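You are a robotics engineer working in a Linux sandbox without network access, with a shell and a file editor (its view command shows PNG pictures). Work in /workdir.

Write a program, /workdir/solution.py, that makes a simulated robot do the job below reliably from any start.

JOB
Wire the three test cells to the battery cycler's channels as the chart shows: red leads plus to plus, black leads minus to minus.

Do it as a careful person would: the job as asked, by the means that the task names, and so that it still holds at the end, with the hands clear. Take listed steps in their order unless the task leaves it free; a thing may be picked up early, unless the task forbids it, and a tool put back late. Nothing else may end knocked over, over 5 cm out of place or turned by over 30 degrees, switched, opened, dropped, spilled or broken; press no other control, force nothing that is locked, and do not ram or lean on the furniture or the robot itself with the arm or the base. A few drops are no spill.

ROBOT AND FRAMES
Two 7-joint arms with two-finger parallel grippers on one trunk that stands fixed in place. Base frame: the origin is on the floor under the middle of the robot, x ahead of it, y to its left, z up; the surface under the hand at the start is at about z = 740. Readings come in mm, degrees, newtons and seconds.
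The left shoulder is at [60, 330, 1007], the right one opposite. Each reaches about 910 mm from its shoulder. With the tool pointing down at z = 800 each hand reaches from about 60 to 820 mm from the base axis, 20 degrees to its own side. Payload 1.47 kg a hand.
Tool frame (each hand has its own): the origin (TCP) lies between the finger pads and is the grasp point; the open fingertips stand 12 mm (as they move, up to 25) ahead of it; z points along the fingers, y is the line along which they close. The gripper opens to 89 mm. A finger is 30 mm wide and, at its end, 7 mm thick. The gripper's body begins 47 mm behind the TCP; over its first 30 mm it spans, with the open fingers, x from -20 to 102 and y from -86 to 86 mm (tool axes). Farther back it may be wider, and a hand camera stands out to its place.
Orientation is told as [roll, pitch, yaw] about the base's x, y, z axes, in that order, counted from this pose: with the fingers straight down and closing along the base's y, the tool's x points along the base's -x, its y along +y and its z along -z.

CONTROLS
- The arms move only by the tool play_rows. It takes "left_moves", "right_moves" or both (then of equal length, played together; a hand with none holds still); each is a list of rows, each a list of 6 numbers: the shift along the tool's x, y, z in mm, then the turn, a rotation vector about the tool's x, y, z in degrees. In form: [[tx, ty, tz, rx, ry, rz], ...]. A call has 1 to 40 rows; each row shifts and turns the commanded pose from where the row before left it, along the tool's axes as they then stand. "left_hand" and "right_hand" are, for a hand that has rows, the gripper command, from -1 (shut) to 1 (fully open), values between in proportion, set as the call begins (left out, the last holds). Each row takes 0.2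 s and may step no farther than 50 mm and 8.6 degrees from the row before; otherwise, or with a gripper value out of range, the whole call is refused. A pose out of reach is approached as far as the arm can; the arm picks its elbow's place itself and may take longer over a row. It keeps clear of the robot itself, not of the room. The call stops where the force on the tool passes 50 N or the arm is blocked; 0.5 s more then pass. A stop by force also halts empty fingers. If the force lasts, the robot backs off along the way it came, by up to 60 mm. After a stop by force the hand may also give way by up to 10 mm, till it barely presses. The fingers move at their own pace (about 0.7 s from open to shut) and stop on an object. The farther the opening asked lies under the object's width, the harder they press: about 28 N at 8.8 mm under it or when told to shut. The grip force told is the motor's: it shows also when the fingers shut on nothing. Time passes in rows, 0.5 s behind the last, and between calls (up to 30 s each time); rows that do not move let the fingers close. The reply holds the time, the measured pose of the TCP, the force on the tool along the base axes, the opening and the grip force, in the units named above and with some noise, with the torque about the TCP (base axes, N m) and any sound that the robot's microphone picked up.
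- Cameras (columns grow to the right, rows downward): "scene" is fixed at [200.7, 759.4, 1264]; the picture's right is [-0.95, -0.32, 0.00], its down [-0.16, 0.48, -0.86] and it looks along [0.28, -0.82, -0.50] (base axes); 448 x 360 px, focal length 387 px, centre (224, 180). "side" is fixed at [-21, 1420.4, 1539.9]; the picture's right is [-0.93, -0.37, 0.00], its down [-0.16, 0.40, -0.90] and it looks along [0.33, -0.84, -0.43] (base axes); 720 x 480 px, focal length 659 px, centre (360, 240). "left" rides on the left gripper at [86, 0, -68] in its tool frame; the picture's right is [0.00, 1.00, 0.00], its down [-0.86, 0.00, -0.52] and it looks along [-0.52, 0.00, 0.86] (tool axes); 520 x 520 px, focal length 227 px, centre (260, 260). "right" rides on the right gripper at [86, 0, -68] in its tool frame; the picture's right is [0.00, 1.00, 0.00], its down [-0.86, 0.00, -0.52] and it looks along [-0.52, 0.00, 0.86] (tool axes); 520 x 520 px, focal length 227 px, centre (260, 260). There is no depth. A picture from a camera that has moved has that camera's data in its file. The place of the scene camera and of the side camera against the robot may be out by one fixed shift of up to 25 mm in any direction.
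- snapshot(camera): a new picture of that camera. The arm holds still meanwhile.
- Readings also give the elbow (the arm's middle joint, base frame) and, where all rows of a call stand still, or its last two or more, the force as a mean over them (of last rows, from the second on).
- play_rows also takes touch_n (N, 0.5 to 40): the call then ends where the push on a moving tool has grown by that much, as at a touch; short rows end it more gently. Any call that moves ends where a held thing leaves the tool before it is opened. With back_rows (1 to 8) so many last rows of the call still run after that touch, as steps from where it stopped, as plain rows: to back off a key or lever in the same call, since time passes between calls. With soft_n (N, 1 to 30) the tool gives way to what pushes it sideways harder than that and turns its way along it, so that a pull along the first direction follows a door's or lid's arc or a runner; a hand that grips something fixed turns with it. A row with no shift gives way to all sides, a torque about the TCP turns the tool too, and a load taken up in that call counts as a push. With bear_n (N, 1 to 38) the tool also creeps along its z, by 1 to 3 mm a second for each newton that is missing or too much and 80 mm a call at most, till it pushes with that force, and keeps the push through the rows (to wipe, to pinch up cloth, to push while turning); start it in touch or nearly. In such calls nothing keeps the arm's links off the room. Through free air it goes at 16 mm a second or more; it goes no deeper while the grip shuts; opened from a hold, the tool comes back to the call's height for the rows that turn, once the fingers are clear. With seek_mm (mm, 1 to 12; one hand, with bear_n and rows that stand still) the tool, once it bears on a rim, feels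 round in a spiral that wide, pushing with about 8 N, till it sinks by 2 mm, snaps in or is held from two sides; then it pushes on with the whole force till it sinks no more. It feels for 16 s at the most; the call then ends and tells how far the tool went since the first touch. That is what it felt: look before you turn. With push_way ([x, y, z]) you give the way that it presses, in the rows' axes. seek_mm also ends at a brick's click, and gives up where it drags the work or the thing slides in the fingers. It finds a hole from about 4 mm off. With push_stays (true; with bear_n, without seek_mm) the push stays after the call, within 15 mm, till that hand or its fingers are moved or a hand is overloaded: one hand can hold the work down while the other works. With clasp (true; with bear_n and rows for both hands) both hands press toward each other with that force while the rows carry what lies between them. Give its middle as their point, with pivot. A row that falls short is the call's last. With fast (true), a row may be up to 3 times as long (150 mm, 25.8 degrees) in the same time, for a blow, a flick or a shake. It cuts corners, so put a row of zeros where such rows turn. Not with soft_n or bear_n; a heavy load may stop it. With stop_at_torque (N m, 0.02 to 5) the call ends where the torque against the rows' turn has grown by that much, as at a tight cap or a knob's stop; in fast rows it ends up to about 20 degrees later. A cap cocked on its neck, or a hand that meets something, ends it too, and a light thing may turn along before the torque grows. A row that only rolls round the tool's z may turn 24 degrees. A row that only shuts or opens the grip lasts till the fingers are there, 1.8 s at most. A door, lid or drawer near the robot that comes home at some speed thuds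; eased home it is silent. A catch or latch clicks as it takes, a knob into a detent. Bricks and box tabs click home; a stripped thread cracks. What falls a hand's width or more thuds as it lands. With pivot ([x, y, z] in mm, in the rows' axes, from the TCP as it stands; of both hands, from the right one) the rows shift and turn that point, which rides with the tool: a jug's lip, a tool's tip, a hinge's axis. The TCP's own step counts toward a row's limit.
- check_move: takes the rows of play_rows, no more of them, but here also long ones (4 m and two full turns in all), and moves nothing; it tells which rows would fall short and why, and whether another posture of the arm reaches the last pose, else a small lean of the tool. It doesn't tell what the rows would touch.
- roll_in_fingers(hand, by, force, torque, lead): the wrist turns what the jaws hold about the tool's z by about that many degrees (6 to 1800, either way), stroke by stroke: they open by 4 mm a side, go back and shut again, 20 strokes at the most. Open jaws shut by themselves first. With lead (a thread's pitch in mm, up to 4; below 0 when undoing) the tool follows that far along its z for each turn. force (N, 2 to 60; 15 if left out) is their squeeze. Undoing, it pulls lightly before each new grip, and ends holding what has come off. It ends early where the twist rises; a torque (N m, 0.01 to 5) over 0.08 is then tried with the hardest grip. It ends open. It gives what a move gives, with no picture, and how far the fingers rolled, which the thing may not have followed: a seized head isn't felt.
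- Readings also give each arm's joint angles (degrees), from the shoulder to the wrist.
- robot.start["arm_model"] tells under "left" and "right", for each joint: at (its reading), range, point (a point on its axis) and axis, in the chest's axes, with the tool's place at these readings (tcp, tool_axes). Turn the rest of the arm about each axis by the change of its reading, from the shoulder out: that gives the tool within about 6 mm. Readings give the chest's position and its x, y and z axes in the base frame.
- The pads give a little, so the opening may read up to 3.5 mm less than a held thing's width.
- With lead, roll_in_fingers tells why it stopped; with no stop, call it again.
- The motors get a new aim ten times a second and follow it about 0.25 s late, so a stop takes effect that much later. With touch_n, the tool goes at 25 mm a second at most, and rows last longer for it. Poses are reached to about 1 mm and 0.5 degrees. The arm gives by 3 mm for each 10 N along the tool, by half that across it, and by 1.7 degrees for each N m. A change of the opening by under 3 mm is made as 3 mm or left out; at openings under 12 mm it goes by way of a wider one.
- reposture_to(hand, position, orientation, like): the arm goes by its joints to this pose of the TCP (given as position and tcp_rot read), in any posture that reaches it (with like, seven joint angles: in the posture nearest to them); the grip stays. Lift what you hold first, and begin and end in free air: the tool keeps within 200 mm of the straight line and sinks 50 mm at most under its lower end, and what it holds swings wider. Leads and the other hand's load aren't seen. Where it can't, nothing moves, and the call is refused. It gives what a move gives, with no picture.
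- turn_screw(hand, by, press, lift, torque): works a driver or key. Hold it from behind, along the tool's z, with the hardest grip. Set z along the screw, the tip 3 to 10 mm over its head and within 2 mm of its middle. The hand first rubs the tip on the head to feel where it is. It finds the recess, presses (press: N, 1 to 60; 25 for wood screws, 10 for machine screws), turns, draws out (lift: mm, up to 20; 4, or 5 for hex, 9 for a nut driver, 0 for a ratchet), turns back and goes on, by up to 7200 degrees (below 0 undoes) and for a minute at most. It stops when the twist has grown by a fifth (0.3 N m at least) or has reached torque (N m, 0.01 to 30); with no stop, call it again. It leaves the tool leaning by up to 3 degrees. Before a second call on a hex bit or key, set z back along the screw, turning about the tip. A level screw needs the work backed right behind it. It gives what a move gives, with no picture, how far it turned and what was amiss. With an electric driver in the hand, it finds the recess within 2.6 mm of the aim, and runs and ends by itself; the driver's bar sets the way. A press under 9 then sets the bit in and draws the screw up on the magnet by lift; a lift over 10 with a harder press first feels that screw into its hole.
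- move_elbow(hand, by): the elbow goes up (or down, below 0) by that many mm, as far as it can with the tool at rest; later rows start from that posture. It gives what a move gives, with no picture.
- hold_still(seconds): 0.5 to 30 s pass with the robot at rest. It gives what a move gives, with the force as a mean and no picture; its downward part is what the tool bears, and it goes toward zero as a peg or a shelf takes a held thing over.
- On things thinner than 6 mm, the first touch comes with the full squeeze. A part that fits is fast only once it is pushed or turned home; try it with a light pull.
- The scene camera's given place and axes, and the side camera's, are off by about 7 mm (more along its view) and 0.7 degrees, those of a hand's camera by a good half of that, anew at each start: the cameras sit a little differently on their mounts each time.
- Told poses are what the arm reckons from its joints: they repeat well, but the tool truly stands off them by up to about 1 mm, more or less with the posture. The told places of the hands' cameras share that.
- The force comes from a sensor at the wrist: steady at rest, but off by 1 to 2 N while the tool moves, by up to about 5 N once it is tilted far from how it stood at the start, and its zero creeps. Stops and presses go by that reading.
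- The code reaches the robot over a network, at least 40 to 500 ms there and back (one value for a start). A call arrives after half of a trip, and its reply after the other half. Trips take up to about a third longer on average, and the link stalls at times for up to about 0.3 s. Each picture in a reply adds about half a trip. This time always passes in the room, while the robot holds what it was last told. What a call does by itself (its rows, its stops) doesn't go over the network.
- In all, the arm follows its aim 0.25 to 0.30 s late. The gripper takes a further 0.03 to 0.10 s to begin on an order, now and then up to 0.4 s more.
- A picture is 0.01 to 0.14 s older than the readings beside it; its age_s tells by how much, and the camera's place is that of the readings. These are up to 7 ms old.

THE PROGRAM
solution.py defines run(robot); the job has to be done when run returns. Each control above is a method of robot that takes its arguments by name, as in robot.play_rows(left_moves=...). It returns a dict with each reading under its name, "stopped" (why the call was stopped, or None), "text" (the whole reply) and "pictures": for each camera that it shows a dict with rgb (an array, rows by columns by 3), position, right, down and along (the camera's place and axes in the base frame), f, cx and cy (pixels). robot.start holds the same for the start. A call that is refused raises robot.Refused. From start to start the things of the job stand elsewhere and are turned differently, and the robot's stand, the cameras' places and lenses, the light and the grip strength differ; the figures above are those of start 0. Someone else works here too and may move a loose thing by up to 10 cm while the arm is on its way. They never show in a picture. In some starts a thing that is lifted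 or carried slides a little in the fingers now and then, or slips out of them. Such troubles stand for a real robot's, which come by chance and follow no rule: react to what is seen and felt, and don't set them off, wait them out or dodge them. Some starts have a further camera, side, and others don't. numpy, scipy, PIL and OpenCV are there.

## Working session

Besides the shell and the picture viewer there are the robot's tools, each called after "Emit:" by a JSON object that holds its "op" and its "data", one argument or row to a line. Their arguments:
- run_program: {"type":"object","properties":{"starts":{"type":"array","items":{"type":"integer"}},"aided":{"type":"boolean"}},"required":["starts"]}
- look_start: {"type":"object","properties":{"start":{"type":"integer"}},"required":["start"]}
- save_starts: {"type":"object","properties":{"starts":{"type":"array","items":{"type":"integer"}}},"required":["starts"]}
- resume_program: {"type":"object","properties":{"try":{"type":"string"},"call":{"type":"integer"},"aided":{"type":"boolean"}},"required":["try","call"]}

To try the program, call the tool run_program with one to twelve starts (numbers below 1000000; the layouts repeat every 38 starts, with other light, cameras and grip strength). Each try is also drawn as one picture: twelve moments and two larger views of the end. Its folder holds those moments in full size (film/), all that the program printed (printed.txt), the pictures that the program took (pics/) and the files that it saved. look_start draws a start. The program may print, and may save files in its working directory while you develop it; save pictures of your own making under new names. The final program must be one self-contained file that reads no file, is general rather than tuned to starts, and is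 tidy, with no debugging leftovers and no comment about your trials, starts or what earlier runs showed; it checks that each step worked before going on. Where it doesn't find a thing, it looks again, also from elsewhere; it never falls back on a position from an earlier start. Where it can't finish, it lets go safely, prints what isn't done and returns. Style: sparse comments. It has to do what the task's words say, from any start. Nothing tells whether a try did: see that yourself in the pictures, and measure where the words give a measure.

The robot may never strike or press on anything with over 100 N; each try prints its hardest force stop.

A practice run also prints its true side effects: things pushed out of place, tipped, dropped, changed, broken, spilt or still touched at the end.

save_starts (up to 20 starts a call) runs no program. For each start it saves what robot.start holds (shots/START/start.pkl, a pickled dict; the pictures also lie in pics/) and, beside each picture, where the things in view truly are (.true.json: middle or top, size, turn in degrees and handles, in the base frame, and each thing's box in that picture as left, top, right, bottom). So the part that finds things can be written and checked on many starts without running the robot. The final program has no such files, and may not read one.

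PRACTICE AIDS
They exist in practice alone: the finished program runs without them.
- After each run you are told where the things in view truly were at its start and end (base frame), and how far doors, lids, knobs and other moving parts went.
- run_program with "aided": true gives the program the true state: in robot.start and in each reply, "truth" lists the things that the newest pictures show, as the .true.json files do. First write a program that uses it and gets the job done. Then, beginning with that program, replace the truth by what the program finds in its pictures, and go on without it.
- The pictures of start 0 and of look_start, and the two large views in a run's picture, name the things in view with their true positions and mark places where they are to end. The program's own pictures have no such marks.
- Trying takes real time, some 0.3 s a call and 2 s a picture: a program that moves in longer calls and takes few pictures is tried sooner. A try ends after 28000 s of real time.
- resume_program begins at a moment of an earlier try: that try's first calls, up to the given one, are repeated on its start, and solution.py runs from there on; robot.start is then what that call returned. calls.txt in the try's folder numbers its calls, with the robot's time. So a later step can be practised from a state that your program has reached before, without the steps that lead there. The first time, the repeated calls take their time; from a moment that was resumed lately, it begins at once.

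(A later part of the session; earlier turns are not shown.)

Emit:
{"op": "run_program", "data": {
  "starts": [2,4,6,7,8,9,10,17,18,45,51,54],
  "aided": true
}}

```text
start 2: the program ran to its end; ended at 595 s after 358 calls; force stops 0; side effects: none; picture: runs/019_start2/film.png
truly, at the start (base frame, mm): red test lead middle [368.0, 336.0, 743.0]; red banana plug middle [483.0, 430.0, 746.0], turned -61.0 degrees; red banana plug middle [509.0, 384.0, 746.0], turned -61.0 degrees; black test lead middle [401.0, 249.0, 743.0]; black banana plug middle [535.0, 312.0, 746.0], turned -75.0 degrees; black banana plug middle [549.0, 262.0, 746.0], turned -75.0 degrees; red test lead middle [376.0, 73.0, 743.0]; red banana plug middle [484.0, 175.0, 746.0], turned -54.0 degrees; red banana plug middle [501.0, 146.0, 746.0], turned -54.0 degrees; black test lead middle [383.0, 36.0, 745.0]; black banana plug middle [534.0, 57.0, 746.0], turned -90.0 degrees; black banana plug middle [524.0, 6.0, 746.0], turned -94.0 degrees; red test lead middle [414.0, -45.0, 743.0]; red banana plug middle [562.0, -47.0, 746.0], turned -101.0 degrees; red banana plug middle [552.0, -98.0, 746.0], turned -101.0 degrees; black test lead middle [341.0, -195.0, 743.0]
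truly, at the end (base frame, mm): red test lead middle [469.0, 312.0, 763.0]; red banana plug middle [600.0, 243.0, 790.0], turned -90.0 degrees; red banana plug middle [594.0, 384.0, 790.0], turned -95.0 degrees; black test lead middle [457.0, 277.0, 761.0]; black banana plug middle [591.0, 346.0, 790.0], turned -95.0 degrees; black banana plug middle [600.0, 205.0, 790.0], turned -90.0 degrees; red test lead middle [500.0, 276.0, 773.0]; red banana plug middle [601.0, 460.0, 790.0], turned -95.0 degrees; red banana plug middle [600.0, 91.0, 790.0], turned -90.0 degrees; black test lead middle [507.0, 240.0, 779.0]; black banana plug middle [600.0, 53.0, 790.0], turned -90.0 degrees; black banana plug middle [598.0, 422.0, 790.0], turned -95.0 degrees; red test lead middle [467.0, -79.0, 764.0]; red banana plug middle [600.0, 15.0, 790.0], turned -90.0 degrees; red banana plug middle [606.0, -186.0, 790.0], turned -99.0 degrees; black test lead middle [463.0, -119.0, 765.0]
All three cells are wired.
shifts 1 alarms 0 bad 0 pics 61 margin 77

start 4: the program ran to its end; ended at 746 s after 437 calls; force stops 1, the hardest at 50 N; side effects: none; picture: runs/019_start4/film.png
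truly, at the start (base frame, mm): red test lead middle [330.0, 295.0, 743.0]; red banana plug middle [475.0, 265.0, 746.0], turned -112.0 degrees; red banana plug middle [456.0, 217.0, 746.0], turned -112.0 degrees; black test lead middle [345.0, 54.0, 743.0]; black banana plug middle [490.0, 87.0, 746.0], turned -87.0 degrees; black banana plug middle [493.0, 35.0, 746.0], turned -87.0 degrees; red test lead middle [329.0, -103.0, 743.0]; red banana plug middle [450.0, -17.0, 746.0], turned -65.0 degrees; red banana plug middle [473.0, -64.0, 746.0], turned -65.0 degrees; black test lead middle [298.0, -188.0, 744.0]; black banana plug middle [402.0, -107.0, 747.0], turned -73.0 degrees; black banana plug middle [449.0, -133.0, 746.0], turned -64.0 degrees; red test lead middle [344.0, -244.0, 744.0]; red banana plug middle [465.0, -240.0, 746.0], turned -113.0 degrees; red banana plug middle [504.0, -272.0, 746.0], turned -99.0 degrees; black test lead middle [309.0, -419.0, 743.0]
truly, at the end (base frame, mm): red test lead middle [476.0, 120.0, 765.0]; red banana plug middle [587.0, 43.0, 790.0], turned -93.0 degrees; red banana plug middle [622.0, 167.0, 790.0], turned -77.0 degrees; black test lead middle [471.0, 88.0, 762.0]; black banana plug middle [630.0, 130.0, 790.0], turned -77.0 degrees; black banana plug middle [585.0, 5.0, 790.0], turned -93.0 degrees; red test lead middle [506.0, 63.0, 779.0]; red banana plug middle [580.0, -109.0, 790.0], turned -93.0 degrees; red banana plug middle [605.0, 240.0, 790.0], turned -77.0 degrees; black test lead middle [508.0, 28.0, 778.0]; black banana plug middle [578.0, -147.0, 790.0], turned -93.0 degrees; black banana plug middle [613.0, 204.0, 790.0], turned -77.0 degrees; red test lead middle [430.0, -281.0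, 764.0]; red banana plug middle [576.0, -185.0, 790.0], turned -93.0 degrees; red banana plug middle [549.0, -403.0, 790.0], turned -92.0 degrees; black test lead middle [427.0, -324.0, 765.0]
All three cells are wired.
shifts 6 alarms 0 bad 0 pics 73 margin 82

start 6: the program ran to its end; ended at 573 s after 331 calls; force stops 0; side effects: none; picture: runs/019_start6/film.png
truly, at the start (base frame, mm): red test lead middle [374.0, 496.0, 743.0]; red banana plug middle [517.0, 458.0, 746.0], turned -115.0 degrees; red banana plug middle [495.0, 411.0, 746.0], turned -115.0 degrees; black test lead middle [349.0, 273.0, 743.0]; black banana plug middle [497.0, 284.0, 746.0], turned -96.0 degrees; black banana plug middle [492.0, 232.0, 746.0], turned -96.0 degrees; red test lead middle [363.0, 111.0, 743.0]; red banana plug middle [502.0, 163.0, 746.0], turned -80.0 degrees; red banana plug middle [511.0, 112.0, 746.0], turned -80.0 degrees; black test lead middle [372.0, -5.0, 743.0]; black banana plug middle [506.0, 60.0, 746.0], turned -73.0 degrees; black banana plug middle [519.0, 10.0, 746.0], turned -78.0 degrees; red test lead middle [364.0, -77.0, 744.0]; red banana plug middle [510.0, -70.0, 746.0], turned -91.0 degrees; red banana plug middle [508.0, -119.0, 746.0], turned -99.0 degrees; black test lead middle [397.0, -177.0, 743.0]
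truly, at the end (base frame, mm): red test lead middle [471.0, 326.0, 762.0]; red banana plug middle [586.0, 240.0, 790.0], turned -90.0 degrees; red banana plug middle [610.0, 378.0, 790.0], turned -93.0 degrees; black test lead middle [459.0, 282.0, 760.0]; black banana plug middle [608.0, 340.0, 790.0], turned -93.0 degrees; black banana plug middle [587.0, 202.0, 790.0], turned -90.0 degrees; red test lead middle [499.0, 275.0, 774.0]; red banana plug middle [615.0, 453.0, 790.0], turned -93.0 degrees; red banana plug middle [588.0, 88.0, 790.0], turned -90.0 degrees; black test lead middle [506.0, 236.0, 775.0]; black banana plug middle [588.0, 50.0, 790.0], turned -90.0 degrees; black banana plug middle [613.0, 415.0, 790.0], turned -93.0 degrees; red test lead middle [462.0, -95.0, 764.0]; red banana plug middle [588.0, 12.0, 790.0], turned -89.0 degrees; red banana plug middle [604.0, -208.0, 790.0], turned -99.0 degrees; black test lead middle [459.0, -136.0, 765.0]
All three cells are wired.
shifts 0 alarms 0 bad 0 pics 57 margin 74

start 7: the program ran to its end; ended at 677 s after 432 calls; force stops 0; side effects: none; picture: runs/019_start7/film.png
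truly, at the start (base frame, mm): red test lead middle [335.0, 241.0, 743.0]; red banana plug middle [478.0, 282.0, 746.0], turned -84.0 degrees; red banana plug middle [483.0, 231.0, 746.0], turned -84.0 degrees; black test lead middle [397.0, 98.0, 743.0]; black banana plug middle [533.0, 178.0, 746.0], turned -60.0 degrees; black banana plug middle [533.0, 120.0, 746.0], turned -69.0 degrees; red test lead middle [376.0, 0.0, 743.0]; red banana plug middle [500.0, 75.0, 746.0], turned -64.0 degrees; red banana plug middle [523.0, 36.0, 746.0], turned -68.0 degrees; black test lead middle [392.0, -48.0, 743.0]; black banana plug middle [541.0, -44.0, 746.0], turned -97.0 degrees; black banana plug middle [533.0, -94.0, 746.0], turned -96.0 degrees; red test lead middle [373.0, -126.0, 743.0]; red banana plug middle [519.0, -151.0, 746.0], turned -110.0 degrees; red banana plug middle [502.0, -200.0, 746.0], turned -110.0 degrees; black test lead middle [401.0, -335.0, 743.0]
truly, at the end (base frame, mm): red test lead middle [487.0, 149.0, 761.0]; red banana plug middle [613.0, 84.0, 790.0], turned -90.0 degrees; red banana plug middle [615.0, 228.0, 790.0], turned -79.0 degrees; black test lead middle [479.0, 123.0, 760.0]; black banana plug middle [622.0, 191.0, 790.0], turned -79.0 degrees; black banana plug middle [613.0, 46.0, 790.0], turned -90.0 degrees; red test lead middle [530.0, 114.0, 780.0]; red banana plug middle [614.0, -68.0, 790.0], turned -90.0 degrees; red banana plug middle [601.0, 303.0, 790.0], turned 101.0 degrees; black test lead middle [523.0, 80.0, 790.0]; black banana plug middle [613.0, -106.0, 790.0], turned -91.0 degrees; black banana plug middle [608.0, 266.0, 790.0], turned 101.0 degrees; red test lead middle [482.0, -235.0, 763.0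]; red banana plug middle [614.0, -144.0, 790.0], turned -90.0 degrees; red banana plug middle [622.0, -343.0, 790.0], turned -100.0 degrees; black test lead middle [493.0, -282.0, 766.0]
All three cells are wired.
shifts 6 alarms 0 bad 0 pics 73 margin 140

start 8: the program ran to its end; ended at 573 s after 354 calls; force stops 0; side effects: none; picture: runs/019_start8/film.png
truly, at the start (base frame, mm): red test lead middle [314.0, 185.0, 743.0]; red banana plug middle [456.0, 237.0, 746.0], turned -81.0 degrees; red banana plug middle [460.0, 183.0, 746.0], turned -77.0 degrees; black test lead middle [397.0, 177.0, 743.0]; black banana plug middle [538.0, 224.0, 746.0], turned -81.0 degrees; black banana plug middle [545.0, 172.0, 746.0], turned -81.0 degrees; red test lead middle [362.0, 97.0, 743.0]; red banana plug middle [514.0, 108.0, 746.0], turned -95.0 degrees; red banana plug middle [501.0, 80.0, 747.0], turned -83.0 degrees; black test lead middle [413.0, 31.0, 743.0]; black banana plug middle [557.0, -12.0, 746.0], turned -114.0 degrees; black banana plug middle [532.0, -58.0, 746.0], turned -118.0 degrees; red test lead middle [424.0, -242.0, 743.0]; red banana plug middle [542.0, -150.0, 746.0], turned -62.0 degrees; red banana plug middle [566.0, -196.0, 746.0], turned -62.0 degrees; black test lead middle [354.0, -345.0, 743.0]
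truly, at the end (base frame, mm): red test lead middle [465.0, 202.0, 761.0]; red banana plug middle [595.0, 277.0, 790.0], turned -86.0 degrees; red banana plug middle [614.0, 144.0, 790.0], turned -88.0 degrees; black test lead middle [467.0, 155.0, 761.0]; black banana plug middle [598.0, 239.0, 790.0], turned -86.0 degrees; black banana plug middle [616.0, 105.0, 790.0], turned -88.0 degrees; red test lead middle [530.0, 165.0, 780.0]; red banana plug middle [619.0, -8.0, 790.0], turned -89.0 degrees; red banana plug middle [590.0, 352.0, 790.0], turned -85.0 degrees; black test lead middle [523.0, 138.0, 789.0]; black banana plug middle [620.0, -46.0, 790.0], turned -89.0 degrees; black banana plug middle [593.0, 315.0, 790.0], turned -86.0 degrees; red test lead middle [485.0, -193.0, 764.0]; red banana plug middle [621.0, -84.0, 790.0], turned -88.0 degrees; red banana plug middle [616.0, -302.0, 790.0], turned -85.0 degrees; black test lead middle [487.0, -237.0, 765.0]
All three cells are wired.
shifts 1 alarms 0 bad 0 pics 60 margin 148

start 9: the program ran to its end; ended at 1376 s after 668 calls; force stops 0; side effects: none; picture: runs/019_start9/film.png
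truly, at the start (base frame, mm): red test lead middle [336.0, 268.0, 743.0]; red banana plug middle [484.0, 277.0, 746.0], turned -97.0 degrees; red banana plug middle [478.0, 225.0, 746.0], turned -97.0 degrees; black test lead middle [314.0, 164.0, 743.0]; black banana plug middle [462.0, 143.0, 746.0], turned -108.0 degrees; black banana plug middle [445.0, 94.0, 746.0], turned -108.0 degrees; red test lead middle [308.0, -29.0, 743.0]; red banana plug middle [453.0, 27.0, 746.0], turned -82.0 degrees; red banana plug middle [450.0, -31.0, 746.0], turned -75.0 degrees; black test lead middle [305.0, -53.0, 745.0]; black banana plug middle [445.0, -71.0, 747.0], turned -107.0 degrees; black banana plug middle [444.0, -120.0, 746.0], turned -111.0 degrees; red test lead middle [298.0, -258.0, 743.0]; red banana plug middle [432.0, -193.0, 746.0], turned -74.0 degrees; red banana plug middle [446.0, -243.0, 746.0], turned -74.0 degrees; black test lead middle [387.0, -453.0, 743.0]
truly, at the end (base frame, mm): red test lead middle [419.0, 166.0, 762.0]; red banana plug middle [548.0, 90.0, 790.0], turned -87.0 degrees; red banana plug middle [545.0, 233.0, 790.0], turned -93.0 degrees; black test lead middle [409.0, 120.0, 759.0]; black banana plug middle [544.0, 195.0, 790.0], turned -93.0 degrees; black banana plug middle [551.0, 52.0, 790.0], turned -87.0 degrees; red test lead middle [453.0, 122.0, 774.0]; red banana plug middle [549.0, 309.0, 790.0], turned -93.0 degrees; red banana plug middle [557.0, -62.0, 790.0], turned -87.0 degrees; black test lead middle [465.0, 83.0, 782.0]; black banana plug middle [559.0, -100.0, 790.0], turned -87.0 degrees; black banana plug middle [547.0, 271.0, 790.0], turned -92.0 degrees; red test lead middle [439.0, -250.0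, 768.0]; red banana plug middle [560.0, -138.0, 790.0], turned -87.0 degrees; red banana plug middle [585.0, -357.0, 790.0], turned -90.0 degrees; black test lead middle [461.0, -297.0, 765.0]
Trouble with cell B +: a plug didn't go home in cell B +.
Trouble with cell A +: a plug didn't go home in cell A +.
Trouble with cell A +: a plug didn't go home in cell A +.
Trouble with cell A +: a plug didn't go home in cell A +.
Trouble with cell A -: a plug didn't go home in cell A -.
Trouble with cell A -: a plug didn't go home in cell A -.
Trouble with cell A -: a plug didn't go home in cell A -.
All three cells are wired.
shifts 9 alarms 1 bad 0 pics 99 margin 112

start 10: the program ran to its end; ended at 707 s after 390 calls; force stops 0; side effects: none; picture: runs/019_start10/film.png
truly, at the start (base frame, mm): red test lead middle [315.0, 270.0, 743.0]; red banana plug middle [444.0, 344.0, 746.0], turned -70.0 degrees; red banana plug middle [461.0, 296.0, 746.0], turned -70.0 degrees; black test lead middle [344.0, 168.0, 743.0]; black banana plug middle [491.0, 187.0, 746.0], turned -93.0 degrees; black banana plug middle [489.0, 135.0, 746.0], turned -93.0 degrees; red test lead middle [321.0, 6.0, 743.0]; red banana plug middle [448.0, 73.0, 746.0], turned -75.0 degrees; red banana plug middle [470.0, 33.0, 746.0], turned -74.0 degrees; black test lead middle [343.0, -5.0, 747.0]; black banana plug middle [487.0, -42.0, 747.0], turned 77.0 degrees; black banana plug middle [452.0, -94.0, 747.0], turned 47.0 degrees; red test lead middle [321.0, -111.0, 743.0]; red banana plug middle [462.0, -158.0, 746.0], turned -115.0 degrees; red banana plug middle [437.0, -204.0, 746.0], turned -121.0 degrees; black test lead middle [308.0, -285.0, 743.0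]
truly, at the end (base frame, mm): red test lead middle [428.0, 213.0, 763.0]; red banana plug middle [567.0, 146.0, 790.0], turned -92.0 degrees; red banana plug middle [550.0, 281.0, 790.0], turned -90.0 degrees; black test lead middle [419.0, 164.0, 760.0]; black banana plug middle [550.0, 243.0, 790.0], turned -90.0 degrees; black banana plug middle [566.0, 108.0, 790.0], turned -91.0 degrees; red test lead middle [452.0, 174.0, 772.0]; red banana plug middle [550.0, 357.0, 790.0], turned -90.0 degrees; red banana plug middle [563.0, -5.0, 790.0], turned -92.0 degrees; black test lead middle [451.0, 136.0, 773.0]; black banana plug middle [562.0, -44.0, 790.0], turned 88.0 degrees; black banana plug middle [550.0, 319.0, 790.0], turned 90.0 degrees; red test lead middle [425.0, -180.0, 764.0]; red banana plug middle [562.0, -82.0, 790.0], turned -91.0 degrees; red banana plug middle [557.0, -294.0, 790.0], turned -95.0 degrees; black test lead middle [422.0, -222.0, 765.0]
Trouble with cell D +: a plug didn't go home in cell D +.
All three cells are wired.
shifts 1 alarms 0 bad 0 pics 66 margin 121

start 17: the program ran to its end; ended at 570 s after 376 calls; force stops 0; side effects: none; picture: runs/019_start17/film.png
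truly, at the start (base frame, mm): red test lead middle [333.0, 278.0, 743.0]; red banana plug middle [478.0, 250.0, 746.0], turned -111.0 degrees; red banana plug middle [460.0, 201.0, 746.0], turned -111.0 degrees; black test lead middle [372.0, -49.0, 746.0]; black banana plug middle [427.0, 89.0, 746.0], turned 157.0 degrees; black banana plug middle [480.0, 40.0, 746.0], turned 126.0 degrees; red test lead middle [381.0, 16.0, 743.0]; red banana plug middle [524.0, -29.0, 746.0], turned -117.0 degrees; red banana plug middle [495.0, -75.0, 746.0], turned -111.0 degrees; black test lead middle [331.0, -172.0, 743.0]; black banana plug middle [471.0, -122.0, 746.0], turned -80.0 degrees; black banana plug middle [480.0, -173.0, 746.0], turned -80.0 degrees; red test lead middle [354.0, -260.0, 744.0]; red banana plug middle [501.0, -235.0, 746.0], turned -90.0 degrees; red banana plug middle [500.0, -286.0, 746.0], turned -96.0 degrees; black test lead middle [422.0, -331.0, 743.0]
truly, at the end (base frame, mm): red test lead middle [429.0, 103.0, 764.0]; red banana plug middle [564.0, 38.0, 790.0], turned -89.0 degrees; red banana plug middle [554.0, 172.0, 790.0], turned -91.0 degrees; black test lead middle [430.0, 66.0, 764.0]; black banana plug middle [553.0, 134.0, 790.0], turned 88.0 degrees; black banana plug middle [565.0, 0.0, 790.0], turned 91.0 degrees; red test lead middle [458.0, 65.0, 773.0]; red banana plug middle [556.0, 248.0, 790.0], turned -91.0 degrees; red banana plug middle [568.0, -113.0, 790.0], turned -89.0 degrees; black test lead middle [467.0, 28.0, 774.0]; black banana plug middle [569.0, -151.0, 790.0], turned -89.0 degrees; black banana plug middle [555.0, 210.0, 790.0], turned -91.0 degrees; red test lead middle [456.0, -298.0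, 766.0]; red banana plug middle [571.0, -190.0, 790.0], turned -88.0 degrees; red banana plug middle [612.0, -393.0, 790.0], turned -99.0 degrees; black test lead middle [454.0, -335.0, 763.0]
All three cells are wired.
shifts 3 alarms 0 bad 0 pics 64 margin 78

start 18: the program ran to its end; ended at 661 s after 356 calls; force stops 0; side effects: none; picture: runs/019_start18/film.png
truly, at the start (base frame, mm): red test lead middle [348.0, 387.0, 743.0]; red banana plug middle [496.0, 394.0, 746.0], turned -97.0 degrees; red banana plug middle [490.0, 343.0, 746.0], turned -97.0 degrees; black test lead middle [336.0, 219.0, 743.0]; black banana plug middle [469.0, 286.0, 746.0], turned -73.0 degrees; black banana plug middle [484.0, 236.0, 746.0], turned -73.0 degrees; red test lead middle [347.0, 115.0, 743.0]; red banana plug middle [485.0, 164.0, 746.0], turned -81.0 degrees; red banana plug middle [497.0, 114.0, 746.0], turned -88.0 degrees; black test lead middle [355.0, 48.0, 744.0]; black banana plug middle [504.0, 31.0, 746.0], turned -102.0 degrees; black banana plug middle [487.0, -16.0, 746.0], turned -109.0 degrees; red test lead middle [302.0, -45.0, 743.0]; red banana plug middle [449.0, -66.0, 746.0], turned -108.0 degrees; red banana plug middle [433.0, -116.0, 746.0], turned -108.0 degrees; black test lead middle [347.0, -301.0, 743.0]
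truly, at the end (base frame, mm): red test lead middle [427.0, 261.0, 762.0]; red banana plug middle [572.0, 200.0, 790.0], turned -92.0 degrees; red banana plug middle [541.0, 337.0, 790.0], turned -89.0 degrees; black test lead middle [419.0, 215.0, 760.0]; black banana plug middle [542.0, 299.0, 790.0], turned -89.0 degrees; black banana plug middle [571.0, 162.0, 790.0], turned -92.0 degrees; red test lead middle [475.0, 228.0, 779.0]; red banana plug middle [567.0, 48.0, 790.0], turned -93.0 degrees; red banana plug middle [540.0, 413.0, 790.0], turned -89.0 degrees; black test lead middle [458.0, 190.0, 775.0]; black banana plug middle [565.0, 10.0, 790.0], turned -92.0 degrees; black banana plug middle [541.0, 375.0, 790.0], turned -89.0 degrees; red test lead middle [420.0, -116.0, 763.0]; red banana plug middle [564.0, -28.0, 790.0], turned -92.0 degrees; red banana plug middle [540.0, -240.0, 790.0], turned -93.0 degrees; black test lead middle [431.0, -167.0, 767.0]
All three cells are wired.
shifts 2 alarms 0 bad 0 pics 60 margin 74

start 45: the program ran to its end; ended at 589 s after 371 calls; force stops 0; side effects: none; picture: runs/019_start45/film.png
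truly, at the start (base frame, mm): red test lead middle [335.0, 241.0, 743.0]; red banana plug middle [478.0, 282.0, 746.0], turned -84.0 degrees; red banana plug middle [484.0, 231.0, 746.0], turned -84.0 degrees; black test lead middle [397.0, 98.0, 743.0]; black banana plug middle [533.0, 178.0, 746.0], turned -60.0 degrees; black banana plug middle [533.0, 119.0, 746.0], turned -69.0 degrees; red test lead middle [376.0, 0.0, 743.0]; red banana plug middle [500.0, 75.0, 746.0], turned -64.0 degrees; red banana plug middle [523.0, 36.0, 746.0], turned -68.0 degrees; black test lead middle [392.0, -48.0, 743.0]; black banana plug middle [541.0, -44.0, 746.0], turned -97.0 degrees; black banana plug middle [533.0, -94.0, 746.0], turned -96.0 degrees; red test lead middle [373.0, -126.0, 743.0]; red banana plug middle [519.0, -151.0, 746.0], turned -110.0 degrees; red banana plug middle [502.0, -200.0, 746.0], turned -110.0 degrees; black test lead middle [401.0, -335.0, 743.0]
truly, at the end (base frame, mm): red test lead middle [486.0, 154.0, 764.0]; red banana plug middle [613.0, 84.0, 790.0], turned -90.0 degrees; red banana plug middle [615.0, 228.0, 790.0], turned -79.0 degrees; black test lead middle [479.0, 114.0, 760.0]; black banana plug middle [622.0, 191.0, 790.0], turned -79.0 degrees; black banana plug middle [613.0, 46.0, 790.0], turned -90.0 degrees; red test lead middle [536.0, 110.0, 780.0]; red banana plug middle [614.0, -68.0, 790.0], turned -90.0 degrees; red banana plug middle [601.0, 303.0, 790.0], turned -79.0 degrees; black test lead middle [529.0, 84.0, 787.0]; black banana plug middle [614.0, -106.0, 790.0], turned -90.0 degrees; black banana plug middle [608.0, 266.0, 790.0], turned -79.0 degrees; red test lead middle [482.0, -235.0, 763.0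]; red banana plug middle [614.0, -144.0, 790.0], turned -90.0 degrees; red banana plug middle [622.0, -343.0, 790.0], turned -100.0 degrees; black test lead middle [493.0, -283.0, 766.0]
All three cells are wired.
shifts 3 alarms 4 bad 0 pics 64 margin 157

start 51: the program ran to its end; ended at 896 s after 432 calls; force stops 0; side effects: none; picture: runs/019_start51/film.png
truly, at the start (base frame, mm): red test lead middle [357.0, 194.0, 743.0]; red banana plug middle [496.0, 252.0, 746.0], turned -68.0 degrees; red banana plug middle [501.0, 201.0, 746.0], turned -75.0 degrees; black test lead middle [334.0, 97.0, 743.0]; black banana plug middle [474.0, 130.0, 746.0], turned -90.0 degrees; black banana plug middle [486.0, 81.0, 746.0], turned -89.0 degrees; red test lead middle [360.0, 45.0, 744.0]; red banana plug middle [508.0, 21.0, 747.0], turned -106.0 degrees; red banana plug middle [489.0, -26.0, 747.0], turned -112.0 degrees; black test lead middle [381.0, -196.0, 745.0]; black banana plug middle [493.0, -102.0, 746.0], turned -58.0 degrees; black banana plug middle [522.0, -144.0, 746.0], turned -64.0 degrees; red test lead middle [360.0, -231.0, 744.0]; red banana plug middle [507.0, -205.0, 747.0], turned -87.0 degrees; red banana plug middle [506.0, -256.0, 746.0], turned -89.0 degrees; black test lead middle [374.0, -385.0, 743.0]
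truly, at the end (base frame, mm): red test lead middle [484.0, 171.0, 763.0]; red banana plug middle [600.0, 93.0, 790.0], turned -90.0 degrees; red banana plug middle [624.0, 235.0, 790.0], turned -92.0 degrees; black test lead middle [473.0, 140.0, 761.0]; black banana plug middle [623.0, 197.0, 790.0], turned -92.0 degrees; black banana plug middle [600.0, 55.0, 790.0], turned -90.0 degrees; red test lead middle [515.0, 133.0, 774.0]; red banana plug middle [628.0, 311.0, 790.0], turned -92.0 degrees; red banana plug middle [600.0, -59.0, 790.0], turned -90.0 degrees; black test lead middle [534.0, 86.0, 782.0]; black banana plug middle [600.0, -97.0, 790.0], turned -90.0 degrees; black banana plug middle [626.0, 272.0, 790.0], turned -92.0 degrees; red test lead middle [484.0, -222.0, 767.0]; red banana plug middle [609.0, -351.0, 790.0], turned -103.0 degrees; red banana plug middle [600.0, -135.0, 790.0], turned -90.0 degrees; black test lead middle [483.0, -276.0, 764.0]
Trouble with CH 3 +: a plug didn't go home in CH 3 +.
Trouble with cell D +: a plug didn't go home in cell D +.
All three cells are wired.
shifts 3 alarms 0 bad 0 pics 72 margin 139

start 54: the program ran to its end; ended at 642 s after 395 calls; force stops 0; side effects: none; picture: runs/019_start54/film.png
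truly, at the start (base frame, mm): red test lead middle [383.0, 353.0, 743.0]; red banana plug middle [515.0, 285.0, 746.0], turned -127.0 degrees; red banana plug middle [483.0, 244.0, 746.0], turned -127.0 degrees; black test lead middle [358.0, 43.0, 743.0]; black banana plug middle [453.0, 153.0, 746.0], turned -51.0 degrees; black banana plug middle [501.0, 103.0, 746.0], turned -63.0 degrees; red test lead middle [375.0, 3.0, 745.0]; red banana plug middle [521.0, 7.0, 746.0], turned -100.0 degrees; red banana plug middle [520.0, -31.0, 746.0], turned -98.0 degrees; black test lead middle [372.0, -165.0, 743.0]; black banana plug middle [502.0, -92.0, 746.0], turned -69.0 degrees; black banana plug middle [517.0, -140.0, 746.0], turned -74.0 degrees; red test lead middle [369.0, -218.0, 743.0]; red banana plug middle [514.0, -205.0, 746.0], turned -90.0 degrees; red banana plug middle [514.0, -256.0, 746.0], turned -95.0 degrees; black test lead middle [344.0, -310.0, 743.0]
truly, at the end (base frame, mm): red test lead middle [483.0, 178.0, 762.0]; red banana plug middle [629.0, 237.0, 790.0], turned -91.0 degrees; red banana plug middle [616.0, 93.0, 790.0], turned -94.0 degrees; black test lead middle [480.0, 131.0, 763.0]; black banana plug middle [628.0, 199.0, 790.0], turned -91.0 degrees; black banana plug middle [614.0, 55.0, 790.0], turned -94.0 degrees; red test lead middle [517.0, 134.0, 772.0]; red banana plug middle [631.0, 313.0, 790.0], turned -91.0 degrees; red banana plug middle [606.0, -58.0, 790.0], turned -94.0 degrees; black test lead middle [527.0, 88.0, 777.0]; black banana plug middle [603.0, -96.0, 790.0], turned -94.0 degrees; black banana plug middle [630.0, 275.0, 790.0], turned -91.0 degrees; red test lead middle [514.0, -181.0,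 769.0]; red banana plug middle [600.0, -134.0, 790.0], turned -94.0 degrees; red banana plug middle [623.0, -348.0, 790.0], turned -97.0 degrees; black test lead middle [475.0, -280.0, 761.0]
All three cells are wired.
shifts 3 alarms 4 bad 0 pics 68 margin 128
```

```bash
cd /workdir && grep -n "ALARM\|NO WAY\|REFUSED" runs/019_start{9,45,54}/notes.txt | cut -c1-420; echo; grep -n -i "force\|stop" runs/019_start4/calls.txt | head; grep -n "passed\|50 N\|stopped" runs/019_start4/notes.txt | cut -c1-400 | head
```

```text
runs/019_start9/notes.txt:239:ALARM [ -71.  -38.  132.   88.   30.   68. -158.] 935.0 l [240.0, -242.7, 903.2] [-0.1, -0.1, -32.8] F [-0.4, -1.0, -0.5] M [0.16, -0.04, 0.0] w 88.5 0.1 left hand out of reach, approached as far as the arm can: row 2 (row 2: the arm would meet the other arm; short by 25.0 mm and 0.0 degrees)
runs/019_start45/notes.txt:132:NO WAY [ 597.9 -142.4  880. ] [  0.   0. -15.]
runs/019_start45/notes.txt:133:NO WAY [ 597.9 -142.4  880. ] [0. 0. 5.]
runs/019_start45/notes.txt:134:NO WAY [ 597.9 -172.4  880. ] [ 0.  0. 25.]
runs/019_start45/notes.txt:135:NO WAY [ 597.9 -212.4  880. ] [ 0.  0. 25.]
runs/019_start54/notes.txt:69:NO WAY [558.7 235.3 880. ] [  0.    0.  -32.3]
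runs/019_start54/notes.txt:70:NO WAY [558.7 235.3 880. ] [  0.    0.  -52.3]
runs/019_start54/notes.txt:71:NO WAY [558.7 265.3 880. ] [  0.    0.  -72.3]
runs/019_start54/notes.txt:72:NO WAY [558.7 305.3 880. ] [  0.    0.  -72.3]

47:down 167.6 r [395.9, -111.5, 769.2] [0.1, 0.0, 19.8] F [-0.2, -0.3, 1.5] M [-0.02, 0.03, 0.01] w 19.9 0.1 stopped in row 2 (right hand): the force on the tool changed by as much as was asked; the commanded pose now lies on the row's line, as far along as t
48:down 168.8 r [396.0, -111.3, 769.2] [0.1, 0.0, 19.8] F [0.3, -0.5, 1.0] M [-0.02, 0.06, 0.01] w 19.9 0.1 stopped in row 1 (right hand): the force on the tool changed by as much as was asked; the commanded pose now lies on the row's line, as far along as t
67:down 240.4 r [374.4, -15.2, 766.1] [0.0, 0.0, 14.8] F [0.8, -0.3, -0.3] M [0.03, 0.1, 0.01] w 14.5 0.1 stops so far: 1, the hardest at 50 N stopped in row 2 (right hand): the force on the tool passed its limit at 50 N (the readings are from after the stop); the commanded pose is now the me
68:held 241.6 r [374.4, -15.1, 766.2] [0.0, 0.0, 14.8] F [0.8, 0.1, -0.2] M [-0.02, 0.11, 0.02] w 3.6 25.0 stops so far: 1, the hardest at 50 N
69:drawn 248.2 r [274.4, -13.5, 773.7] [0.0, 0.0, 14.8] F [0.8, 0.1, -0.5] M [-0.01, 0.12, 0.02] w 3.1 25.0 stops so far: 1, the hardest at 50 N
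72:down 261.9 r [326.3, 3.6, 766.2] [0.0, 0.0, 11.9] F [0.8, 0.1, -0.2] M [-0.02, 0.11, 0.02] w 19.5 0.1 stops so far: 1, the hardest at 50 N
73:held 263.1 r [326.5, 3.3, 766.0] [0.0, 0.0, 11.9] F [0.7, 0.0, -0.1] M [-0.01, 0.08, 0.02] w 12.8 25.2 stops so far: 1, the hardest at 50 N
76:in 6.3 283.8 r [555.0, -108.0, 809.8] [0.1, 0.0, -2.3] F [-5.7, -1.6, 2.2] M [-0.04, 0.04, -0.05] w 12.8 25.1 stops so far: 1, the hardest at 50 N
77:push 24 18.0 285.8 r [566.9, -108.5, 809.3] [0.0, 0.6, -2.3] F [-10.2, -2.1, 2.6] M [-0.06, 0.27, -0.1] w 12.8 24.9 heard: snap stops so far: 1, the hardest at 50 N
80:home 297.9 r [539.7, -400.3, 959.9] [0.3, -0.1, -39.8] F [0.5, -0.1, -0.4] M [0.0, 0.07, 0.03] w 20.4 0.2 stops so far: 1, the hardest at 50 N
```

```bash
cd /workdir && grep -n "=====\|TROUBLE\|^in \|^push\|^bore\|^held\|SHIFT\|carry\|pic.*plug_in" runs/019_start9/notes.txt | cut -c1-230 | sed -n 1,150p
```

```text
32:===== black [ 501.2 -363.5  746.5] -> cell D - 117.5
36:held 129.6 r [499.1, -365.8, 765.6] [0.3, 0.1, 28.6] F [0.2, 0.1, 0.3] M [-0.02, 0.02, 0.0] w 12.9 28.2
37:[pic 25 right plug_in t=140]
38:bore [ 0.1 -0.   0. ] tip [-38.8   0.   19.1]
39:in 7.0 143.0 r [567.2, -395.7, 809.1] [-0.2, 0.0, 1.0] F [-5.3, -0.4, 2.4] M [-0.03, 0.04, -0.02] w 12.9 28.0
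40:push 24 18.6 144.8 r [578.9, -395.3, 809.2] [-0.3, 0.3, 1.0] F [-14.5, -1.1, 6.1] M [0.0, 0.06, -0.02] w 12.9 27.9 heard: snap
42:===== black [440.7 -69.2 746.5] -> CH 3 - 152.0
46:held 165.7 r [438.4, -68.9, 765.4] [0.0, 0.4, -16.2] F [0.2, 0.0, 0.5] M [-0.01, 0.04, -0.01] w 12.9 28.2
47:[pic 28 right plug_in t=177]
48:bore [0.1 0.1 0. ] tip [-39.    0.   18.9]
49:in 6.4 180.4 r [539.4, -100.7, 809.0] [-0.2, 0.4, 3.0] F [-4.5, -2.4, 0.5] M [-0.11, 0.12, -0.1] w 12.9 28.0
50:push 24 18.5 182.3 r [551.6, -100.0, 809.2] [-0.4, 0.7, 3.0] F [-13.2, -5.3, 4.1] M [-0.1, 0.09, -0.15] w 12.9 27.7 heard: snap
52:===== red [473.9 226.1 746.5] -> cell B + 190.2
57:held 204.8 l [469.2, 226.2, 765.9] [0.0, -0.2, -7.2] F [0.0, -0.3, 0.2] M [0.05, 0.02, 0.0] w 12.9 27.7
58:[pic 31 left plug_in t=214]
59:bore [-0.5 -0.2  0. ] tip [-39.3   0.   19.4]
60:in 2.1 217.4 l [519.9, 234.3, 809.2] [0.1, 0.3, -2.8] F [-0.8, 0.2, 0.7] M [0.04, -0.01, 0.02] w 12.9 28.1 stopped in row 5 (left hand): the force on the tool changed by as much as was asked; the commanded pose now lies on the 
61:[pic 32 left plug_in t=220]
62:TROUBLE a plug didn't go home in cell B +
63:===== red [473.5 225.9 746.5] -> cell B + 233.4
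67:held 243.1 l [471.0, 225.8, 765.4] [-0.4, -0.1, -3.3] F [0.0, -0.3, -0.1] M [0.05, 0.0, 0.01] w 12.9 28.5
68:[pic 34 left plug_in t=252]
69:bore [ 0.7 -0.1  0. ] tip [-38.9   0.   18.9]
70:in 4.8 255.7 l [523.5, 234.4, 808.5] [0.3, -0.3, -2.9] F [-1.0, -0.7, 0.5] M [0.03, -0.03, -0.02] w 12.9 27.1 stopped in row 5 (left hand): the force on the tool changed by as much as was asked; the commanded pose now lies on t
71:push 24 18.6 257.9 l [537.5, 233.7, 808.8] [0.2, 0.4, -2.6] F [-15.6, 2.9, 8.4] M [0.11, -0.05, 0.05] w 12.9 28.0 heard: snap
73:===== black [457.1 145.  746.5] -> cell B - 265.3
77:held 276.1 l [452.9, 146.8, 766.1] [0.2, -0.1, -17.6] F [-0.3, -0.5, 0.1] M [0.08, -0.04, 0.01] w 12.9 27.6
78:[pic 37 left plug_in t=287]
79:bore [-0.4 -0.1  0. ] tip [-39.    0.   19.6]
80:in 6.8 290.1 l [523.4, 196.1, 809.3] [0.1, 0.2, -2.4] F [-6.4, 0.5, 2.8] M [0.1, -0.01, 0.03] w 12.9 27.8
81:push 24 17.9 291.8 l [534.6, 196.0, 809.3] [0.2, 0.4, -2.6] F [-14.2, 2.5, 5.7] M [0.12, 0.03, 0.07] w 12.9 27.7 heard: snap
83:===== black [442.   93.7 746.5] -> CH 1 - 299.2
87:held 309.5 l [437.6, 94.0, 766.1] [-0.1, -0.1, -18.6] F [-0.5, -0.5, -0.1] M [0.07, -0.07, 0.01] w 12.9 27.8
88:[pic 40 left plug_in t=321]
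89:bore [-2.5  0.7  0. ] tip [-39.1   0.   19.6]
90:in 7.5 323.9 l [529.8, 51.7, 809.5] [0.0, 0.2, 3.0] F [-3.9, 0.6, -0.3] M [0.05, 0.04, 0.03] w 12.9 28.2
91:push 24 16.0 325.8 l [538.5, 52.0, 809.6] [0.3, 0.7, 3.0] F [-15.1, 4.2, 3.7] M [0.14, 0.15, 0.18] w 12.9 27.2
92:push 27 20.2 326.8 l [542.6, 52.3, 809.7] [0.2, 0.6, 3.0] F [-13.3, 2.8, 2.0] M [0.13, 0.07, 0.15] w 12.9 28.1 heard: snap
93:===== red [449.4 -32.4 746.5] -> CH 3 + 331.4
98:held 347.5 r [444.7, -33.6, 766.3] [0.2, 0.2, 14.4] F [0.5, -0.2, 0.3] M [0.02, 0.08, -0.01] w 12.9 28.2
99:[pic 42 right plug_in t=358]
100:bore [ 2.4 -0.6  0. ] tip [-39.1   0.   19.8]
101:in 6.8 361.7 r [537.6, -63.0, 809.7] [-0.3, 0.2, 3.0] F [-3.9, -1.3, -0.6] M [-0.04, 0.17, -0.05] w 12.9 28.0
102:push 24 18.8 363.7 r [549.6, -62.0, 810.0] [-0.4, 0.5, 3.0] F [-10.9, -3.8, 1.8] M [-0.07, 0.18, -0.09] w 12.9 28.3 heard: snap
104:===== red [494.5 283.4 746.5] -> CH 1 + 372.1
109:SHIFT red [498.5 284.7 746.5] -11.2 hold [494.6 285.5 746.5] -11.2 20.0 0.0 0.0 goal [474.8 305.3 746.5] 0.0 12.6 after [478.7 304.5 746.5]
111:held 392.4 l [494.9, 285.6, 766.0] [0.2, 0.0, -11.4] F [0.0, -0.5, 0.1] M [0.08, 0.0, 0.0] w 12.9 28.0
113:[pic 46 left plug_in t=412]
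114:bore [-2.8  0.5  0. ] tip [-38.7   0.   19.5]
115:in 7.4 415.2 l [527.6, 89.5, 809.6] [-0.2, 0.1, 3.2] F [-2.2, -0.9, -2.4] M [0.06, 0.08, -0.01] w 12.9 27.9
116:push 24 16.4 417.2 l [536.8, 89.9, 809.5] [0.1, 0.6, 3.1] F [-15.4, 1.4, 1.7] M [0.08, 0.16, 0.08] w 12.9 27.0
117:push 27 21.0 418.2 l [541.3, 90.3, 809.5] [0.0, 0.5, 3.1] F [-13.8, 1.4, 1.1] M [0.13, 0.1, 0.1] w 12.9 28.4 heard: snap
118:===== red [459.4  35.2 746.5] -> cell A + 422.8
123:SHIFT red [458.1  35.4 746.5] 10.2 hold [434.5  31.2 746.5] 10.2 20.0 0.0 0.0 goal [427.2   4.1 746.5] 0.0 22.1 after [450.8   8.4 746.5]
125:held 441.4 l [434.2, 31.6, 765.9] [-0.1, 0.2, 10.4] F [-0.3, -0.4, -0.1] M [0.06, -0.04, 0.02] w 12.9 27.9
131:held 465.2 l [446.2, 9.0, 765.9] [0.0, -0.2, 5.6] F [-0.2, -0.5, 0.1] M [0.09, -0.02, 0.01] w 12.9 28.1
132:[pic 50 left plug_in t=486]
133:bore [ 0.5 -0.   0. ] tip [-38.9   0.   19.4]
134:in 1.2 488.9 l [523.7, 310.0, 808.9] [-0.1, 0.4, -2.5] F [-0.8, -0.8, -0.3] M [0.07, -0.08, 0.02] w 12.9 28.1 stopped in row 5 (left hand): the force on the tool changed by as much as was asked; the commanded pose now lies on 
135:[pic 51 left plug_in t=492]
136:TROUBLE a plug didn't go home in cell A +
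137:===== red [450.1   9.2 746.5] -> cell A + 516.3
141:held 525.6 l [445.1, 10.6, 766.3] [0.1, -0.1, 4.9] F [-0.6, -0.5, 0.1] M [0.08, -0.09, 0.01] w 12.9 27.9
142:[pic 53 left plug_in t=546]
143:bore [-0.  -0.1  0. ] tip [-39.1   0.   19.8]
144:in 0.8 549.4 l [523.0, 310.2, 809.3] [0.0, 0.1, -2.5] F [-0.6, -0.3, -0.1] M [0.02, -0.08, 0.02] w 12.9 27.5 stopped in row 5 (left hand): the force on the tool changed by as much as was asked; the commanded pose now lies on t
145:[pic 54 left plug_in t=552]
146:TROUBLE a plug didn't go home in cell A +
147:===== red [449.2  10.2 746.5] -> cell A + 575.7
151:held 585.0 l [444.1, 9.9, 766.9] [-0.1, 0.1, 5.7] F [-0.4, -0.6, -0.1] M [0.08, -0.05, 0.01] w 12.9 27.8
152:[pic 56 left plug_in t=605]
153:bore [-0.5  0.   0. ] tip [-39.2   0.   20.4]
154:in 1.4 608.5 l [523.1, 310.2, 810.9] [0.0, 0.1, -2.8] F [-1.1, -0.7, 0.8] M [0.08, -0.07, 0.01] w 12.9 28.2 stopped in row 5 (left hand): the force on the tool changed by as much as was asked; the commanded pose now lies on th
155:in 1.6 611.8 l [523.3, 310.1, 811.2] [0.2, 0.2, -2.5] F [-0.7, -0.8, 0.5] M [0.08, -0.03, 0.01] w 12.9 27.8 stopped in row 5 (left hand): the force on the tool changed by as much as was asked; the commanded pose now lies on th
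156:in 0.2 614.9 l [521.9, 312.3, 809.8] [-0.3, -0.1, -2.4] F [-1.3, -0.8, -0.4] M [0.09, 0.06, 0.02] w 12.9 28.2 stopped in row 5 (left hand): the force on the tool changed by as much as was asked; the commanded pose now lies on 
157:in 0.4 618.1 l [522.0, 307.8, 809.4] [0.2, 0.1, -3.0] F [-2.2, -0.4, 0.1] M [0.07, 0.02, 0.02] w 12.9 28.3 stopped in row 5 (left hand): the force on the tool changed by as much as was asked; the commanded pose now lies on the
158:in 0.2 621.4 l [522.0, 311.2, 807.5] [-0.2, 0.2, -2.4] F [-1.7, -0.9, -0.6] M [0.12, 0.02, 0.02] w 12.9 27.5 stopped in row 5 (left hand): the force on the tool changed by as much as was asked; the commanded pose now lies on t
159:[pic 57 left plug_in t=624]
160:TROUBLE a plug didn't go home in cell A +
161:===== red [ 428.6 -193.9  746.5] -> CH 4 + 648.4
167:held 662.3 r [425.8, -195.5, 766.1] [0.0, -0.1, 16.2] F [0.1, -0.1, 0.2] M [0.01, 0.03, -0.01] w 12.9 27.9
168:[pic 59 right plug_in t=674]
169:bore [ 3.  -0.6  0. ] tip [-38.3   0.   19.6]
170:in 6.8 677.8 r [542.6, -138.9, 809.7] [0.1, 0.3, 2.9] F [-4.6, -0.6, -0.4] M [-0.02, 0.09, -0.02] w 12.9 27.6
171:push 24 18.8 679.8 r [554.6, -138.2, 810.0] [-0.2, 0.6, 2.9] F [-11.5, -2.7, 2.5] M [-0.04, 0.13, -0.07] w 12.9 28.1 heard: snap
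174:===== red [ 464.9 -256.9  746.5] -> cell D + 687.4
178:held 698.0 r [461.2, -255.0, 765.9] [0.3, 0.1, -15.4] F [-0.1, 0.1, 0.1] M [-0.02, 0.0, -0.01] w 12.9 28.2
179:[pic 62 right plug_in t=711]
180:bore [0.3 0.1 0. ] tip [-39.    0.   19.4]
181:in 7.6 714.5 r [567.3, -357.9, 809.8] [0.2, 0.1, 0.9] F [-6.6, -0.8, 3.2] M [-0.03, -0.02, -0.05] w 12.9 28.3
182:push 24 18.9 716.2 r [578.7, -357.6, 809.8] [0.2, 0.5, 1.0] F [-15.0, -1.1, 6.3] M [-0.01, 0.02, -0.05] w 12.9 27.8 heard: snap
183:===== black [ 537.3 -411.   746.5] -> CH 4 - 721.1
187:SHIFT black [ 537.4 -410.9  746.5] 34.0 hold [ 517.5 -424.4  746.5] 14.0 30.9 0.0 0.8 goal [ 489.2 -452.6  746.5] -2.0 31.2 after [ 512.7 -447.7  746.5]
189:held 735.2 r [517.3, -424.3, 766.3] [0.0, 0.0, 14.1] F [-0.3, 0.0, 0.9] M [0.04, 0.0, -0.01] w 8.1 28.0
194:held 755.4 r [522.3, -450.3, 766.2] [0.1, 0.1, 12.1] F [0.1, -0.1, 0.3] M [0.0, 0.01, -0.01] w 12.9 28.4
195:[pic 66 right plug_in t=774]
196:bore [ 0.2 -0.1  0. ] tip [-38.8   0.   19.7]
197:in 7.0 777.6 r [544.6, -177.0, 809.7] [0.2, 0.6, 3.2] F [-5.2, -1.4, 0.1] M [-0.02, 0.07, -0.04] w 12.9 28.2
198:push 24 18.7 779.6 r [556.4, -176.3, 809.5] [0.0, 0.8, 3.2] F [-12.7, -3.5, 4.6] M [-0.05, 0.09, -0.1] w 12.9 28.1 heard: snap
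199:===== black [ 498.6 -177.6  746.5] -> cell A - 784.5
204:SHIFT black [ 501.2 -180.9  746.5] -46.0 hold [ 457.4 -137.   746.5] -43.0 14.0 62.0 0.0 goal [ 370.8 -187.   746.5] 0.0 215.2 after [ 432.7 -184.1  746.5]
206:held 805.7 l [456.4, -138.0, 765.5] [0.2, 0.0, -42.8] F [-0.2, -0.9, -0.2] M [0.13, -0.01, 0.0] w 3.3 27.4
213:SHIFT black [ 410.5 -230.4  746.5] -49.0 hold [ 407.9 -227.4  746.5] -49.0 20.0 0.0 0.0 goal [ 311.3 -201.5  746.5] 37.0 84.9 after [ 315.2 -202.3  746.5]
215:held 835.6 l [407.4, -228.1, 765.6] [-0.3, 0.1, -49.0] F [0.2, -1.0, -0.3] M [0.16, 0.05, 0.01] w 12.9 27.7
220:SHIFT black [ 371.6 -222.7  746.5] -47.8 hold [ 382.3 -234.5  746.5] -47.8 20.0 0.0 0.0 goal [ 454.8 -215.1  746.5] 35.8 81.3 after [ 439.1 -211.8  746.5]
222:held 864.9 l [382.8, -233.9, 766.9] [0.0, -0.3, -48.0] F [0.1, -1.1, -0.2] M [0.15, 0.03, 0.01] w 13.2 27.9
227:SHIFT black [ 441.9 -214.6  746.5] -29.1 hold [ 438.4 -212.7  746.5] -29.1 20.0 0.0 0.0 goal [ 317.1 -282.7  746.5] 17.1 80.8 after [ 321.1 -283.5  746.5]
229:held 889.1 l [438.7, -212.3, 766.2] [-0.2, 0.0, -29.4] F [0.1, -1.0, 0.0] M [0.15, 0.03, 0.01] w 12.9 27.9
235:SHIFT black [ 377.2 -264.   746.5] -46.7 hold [ 337.1 -216.9  746.5] -32.7 24.9 62.0 0.0 goal [ 240.5 -242.8  746.5] 0.0 133.8 after [ 301.8 -252.3  746.5]
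237:held 922.9 l [336.7, -217.1, 765.4] [0.0, -0.1, -32.7] F [0.7, -0.8, 2.0] M [0.16, 0.05, 0.01] w 3.6 27.6
246:held 955.0 l [283.3, -284.6, 765.9] [0.2, 0.2, -55.5] F [0.3, -0.9, -0.3] M [0.13, 0.05, 0.01] w 12.9 27.2
247:[pic 80 left plug_in t=987]
248:bore [0.6 0.2 0. ] tip [-39.6   0.   19.4]
249:in 1.2 990.2 l [521.2, 272.0, 808.9] [0.2, -0.2, -2.7] F [-0.2, -0.7, 0.1] M [0.16, 0.0, 0.03] w 12.9 27.7 stopped in row 5 (left hand): the force on the tool changed by as much as was asked; the commanded pose now lies on the
250:[pic 81 left plug_in t=993]
251:TROUBLE a plug didn't go home in cell A -
252:===== black [ 285.7 -288.5  746.5] -> cell A - 1028.8
256:held 1040.0 l [281.7, -289.3, 766.0] [0.2, -0.2, -56.9] F [0.3, -0.7, -0.1] M [0.1, 0.05, 0.0] w 12.9 28.3
257:[pic 83 left plug_in t=1072]
258:bore [-0.4 -0.2  0. ] tip [-38.7   0.   19.5]
259:in 0.8 1075.4 l [521.5, 271.3, 808.0] [0.1, 0.5, -2.4] F [-1.1, -0.7, -0.3] M [0.09, 0.04, 0.02] w 12.9 27.5 stopped in row 5 (left hand): the force on the tool changed by as much as was asked; the commanded pose now lies on t
260:[pic 84 left plug_in t=1078]
261:TROUBLE a plug didn't go home in cell A -
262:===== black [ 283.9 -292.2  746.5] -> cell A - 1114.1
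266:held 1131.3 l [298.3, -295.3, 765.6] [0.1, 0.2, -109.1] F [0.2, -0.8, 0.1] M [0.13, 0.04, 0.01] w 12.9 28.1
267:[pic 86 left plug_in t=1164]
268:bore [0.3 0.4 0. ] tip [-40.3   0.   19.1]
269:in 1.8 1167.0 l [521.1, 272.7, 807.4] [0.3, 0.3, -2.7] F [-0.8, -0.6, -0.7] M [0.04, 0.11, -0.01] w 12.9 28.2 stopped in row 5 (left hand): the force on the tool changed by as much as was asked; the commanded pose now lies on 
270:in 2.2 1170.2 l [521.3, 272.6, 811.7] [-0.1, -0.3, -2.7] F [-0.1, -0.9, -0.1] M [0.11, 0.01, 0.0] w 12.9 27.8 stopped in row 5 (left hand): the force on the tool changed by as much as was asked; the commanded pose now lies on 
271:in 1.8 1173.5 l [521.1, 274.3, 807.2] [0.2, 0.1, -2.7] F [-1.2, -0.9, -0.5] M [0.1, 0.03, 0.0] w 12.9 28.1 stopped in row 5 (left hand): the force on the tool changed by as much as was asked; the commanded pose now lies on the
272:in 1.7 1176.9 l [520.9, 271.0, 808.8] [-0.5, 0.3, -2.7] F [-1.6, -0.8, -0.7] M [0.15, 0.09, 0.01] w 12.9 28.4 stopped in row 5 (left hand): the force on the tool changed by as much as was asked; the commanded pose now lies on 
273:in 1.7 1180.1 l [520.8, 272.4, 806.5] [0.2, -0.3, -2.7] F [-1.1, -0.9, -0.4] M [0.1, 0.06, 0.0] w 12.9 27.7 stopped in row 5 (left hand): the force on the tool changed by as much as was asked; the commanded pose now lies on th
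274:[pic 87 left plug_in t=1183]
275:TROUBLE a plug didn't go home in cell A -
276:===== red [448.3   9.9 746.5] -> cell A + 1218.6
282:SHIFT red [507.2  61.8 746.5] 15.5 hold [418.3  15.7 746.5] 30.5 14.0 102.0 0.0 goal [283.  -20.5 746.5] 0.0 82.1 after [378.8  14.6 746.5]
284:held 1241.6 l [418.2, 16.1, 765.5] [0.1, 0.2, 30.1] F [0.5, -0.5, -0.1] M [0.06, 0.08, 0.0] w 3.3 28.2
289:held 1264.1 l [371.3, 24.4, 766.8] [-0.2, -0.2, 8.9] F [0.6, -0.4, -0.3] M [0.06, 0.1, 0.0] w 12.9 27.7
290:[pic 92 left plug_in t=1285]
291:bore [-0.4  0.   0. ] tip [-38.4   0.   20.3]
292:in 7.1 1287.9 l [529.6, 310.6, 810.2] [-0.2, 0.0, -2.7] F [-4.5, 0.0, 2.1] M [0.12, 0.0, 0.04] w 12.9 28.2
293:push 24 19.2 1289.7 l [541.8, 309.9, 810.2] [-0.1, 0.3, -2.7] F [-10.2, 0.9, 4.3] M [0.12, 0.07, 0.04] w 12.9 27.8 heard: snap
294:===== black [ 296.2 -300.2  746.5] -> cell A - 1294.5
300:held 1317.0 l [312.4, -216.3, 766.7] [0.1, -0.1, -169.8] F [0.1, -1.0, -0.3] M [0.14, 0.03, -0.01] w 12.9 27.7
301:[pic 95 left plug_in t=1346]
302:bore [ 0.4 -0.   0. ] tip [-38.9   0.   20.2]
303:in 7.7 1349.4 l [528.4, 272.3, 810.5] [0.4, 0.0, -2.5] F [-3.5, -0.7, 1.9] M [0.13, 0.03, 0.0] w 12.9 27.6
304:push 24 20.4 1351.2 l [541.2, 271.5, 810.4] [0.4, 0.3, -2.5] F [-10.3, 0.5, 5.9] M [0.14, 0.07, 0.02] w 12.9 27.9 heard: snap
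```

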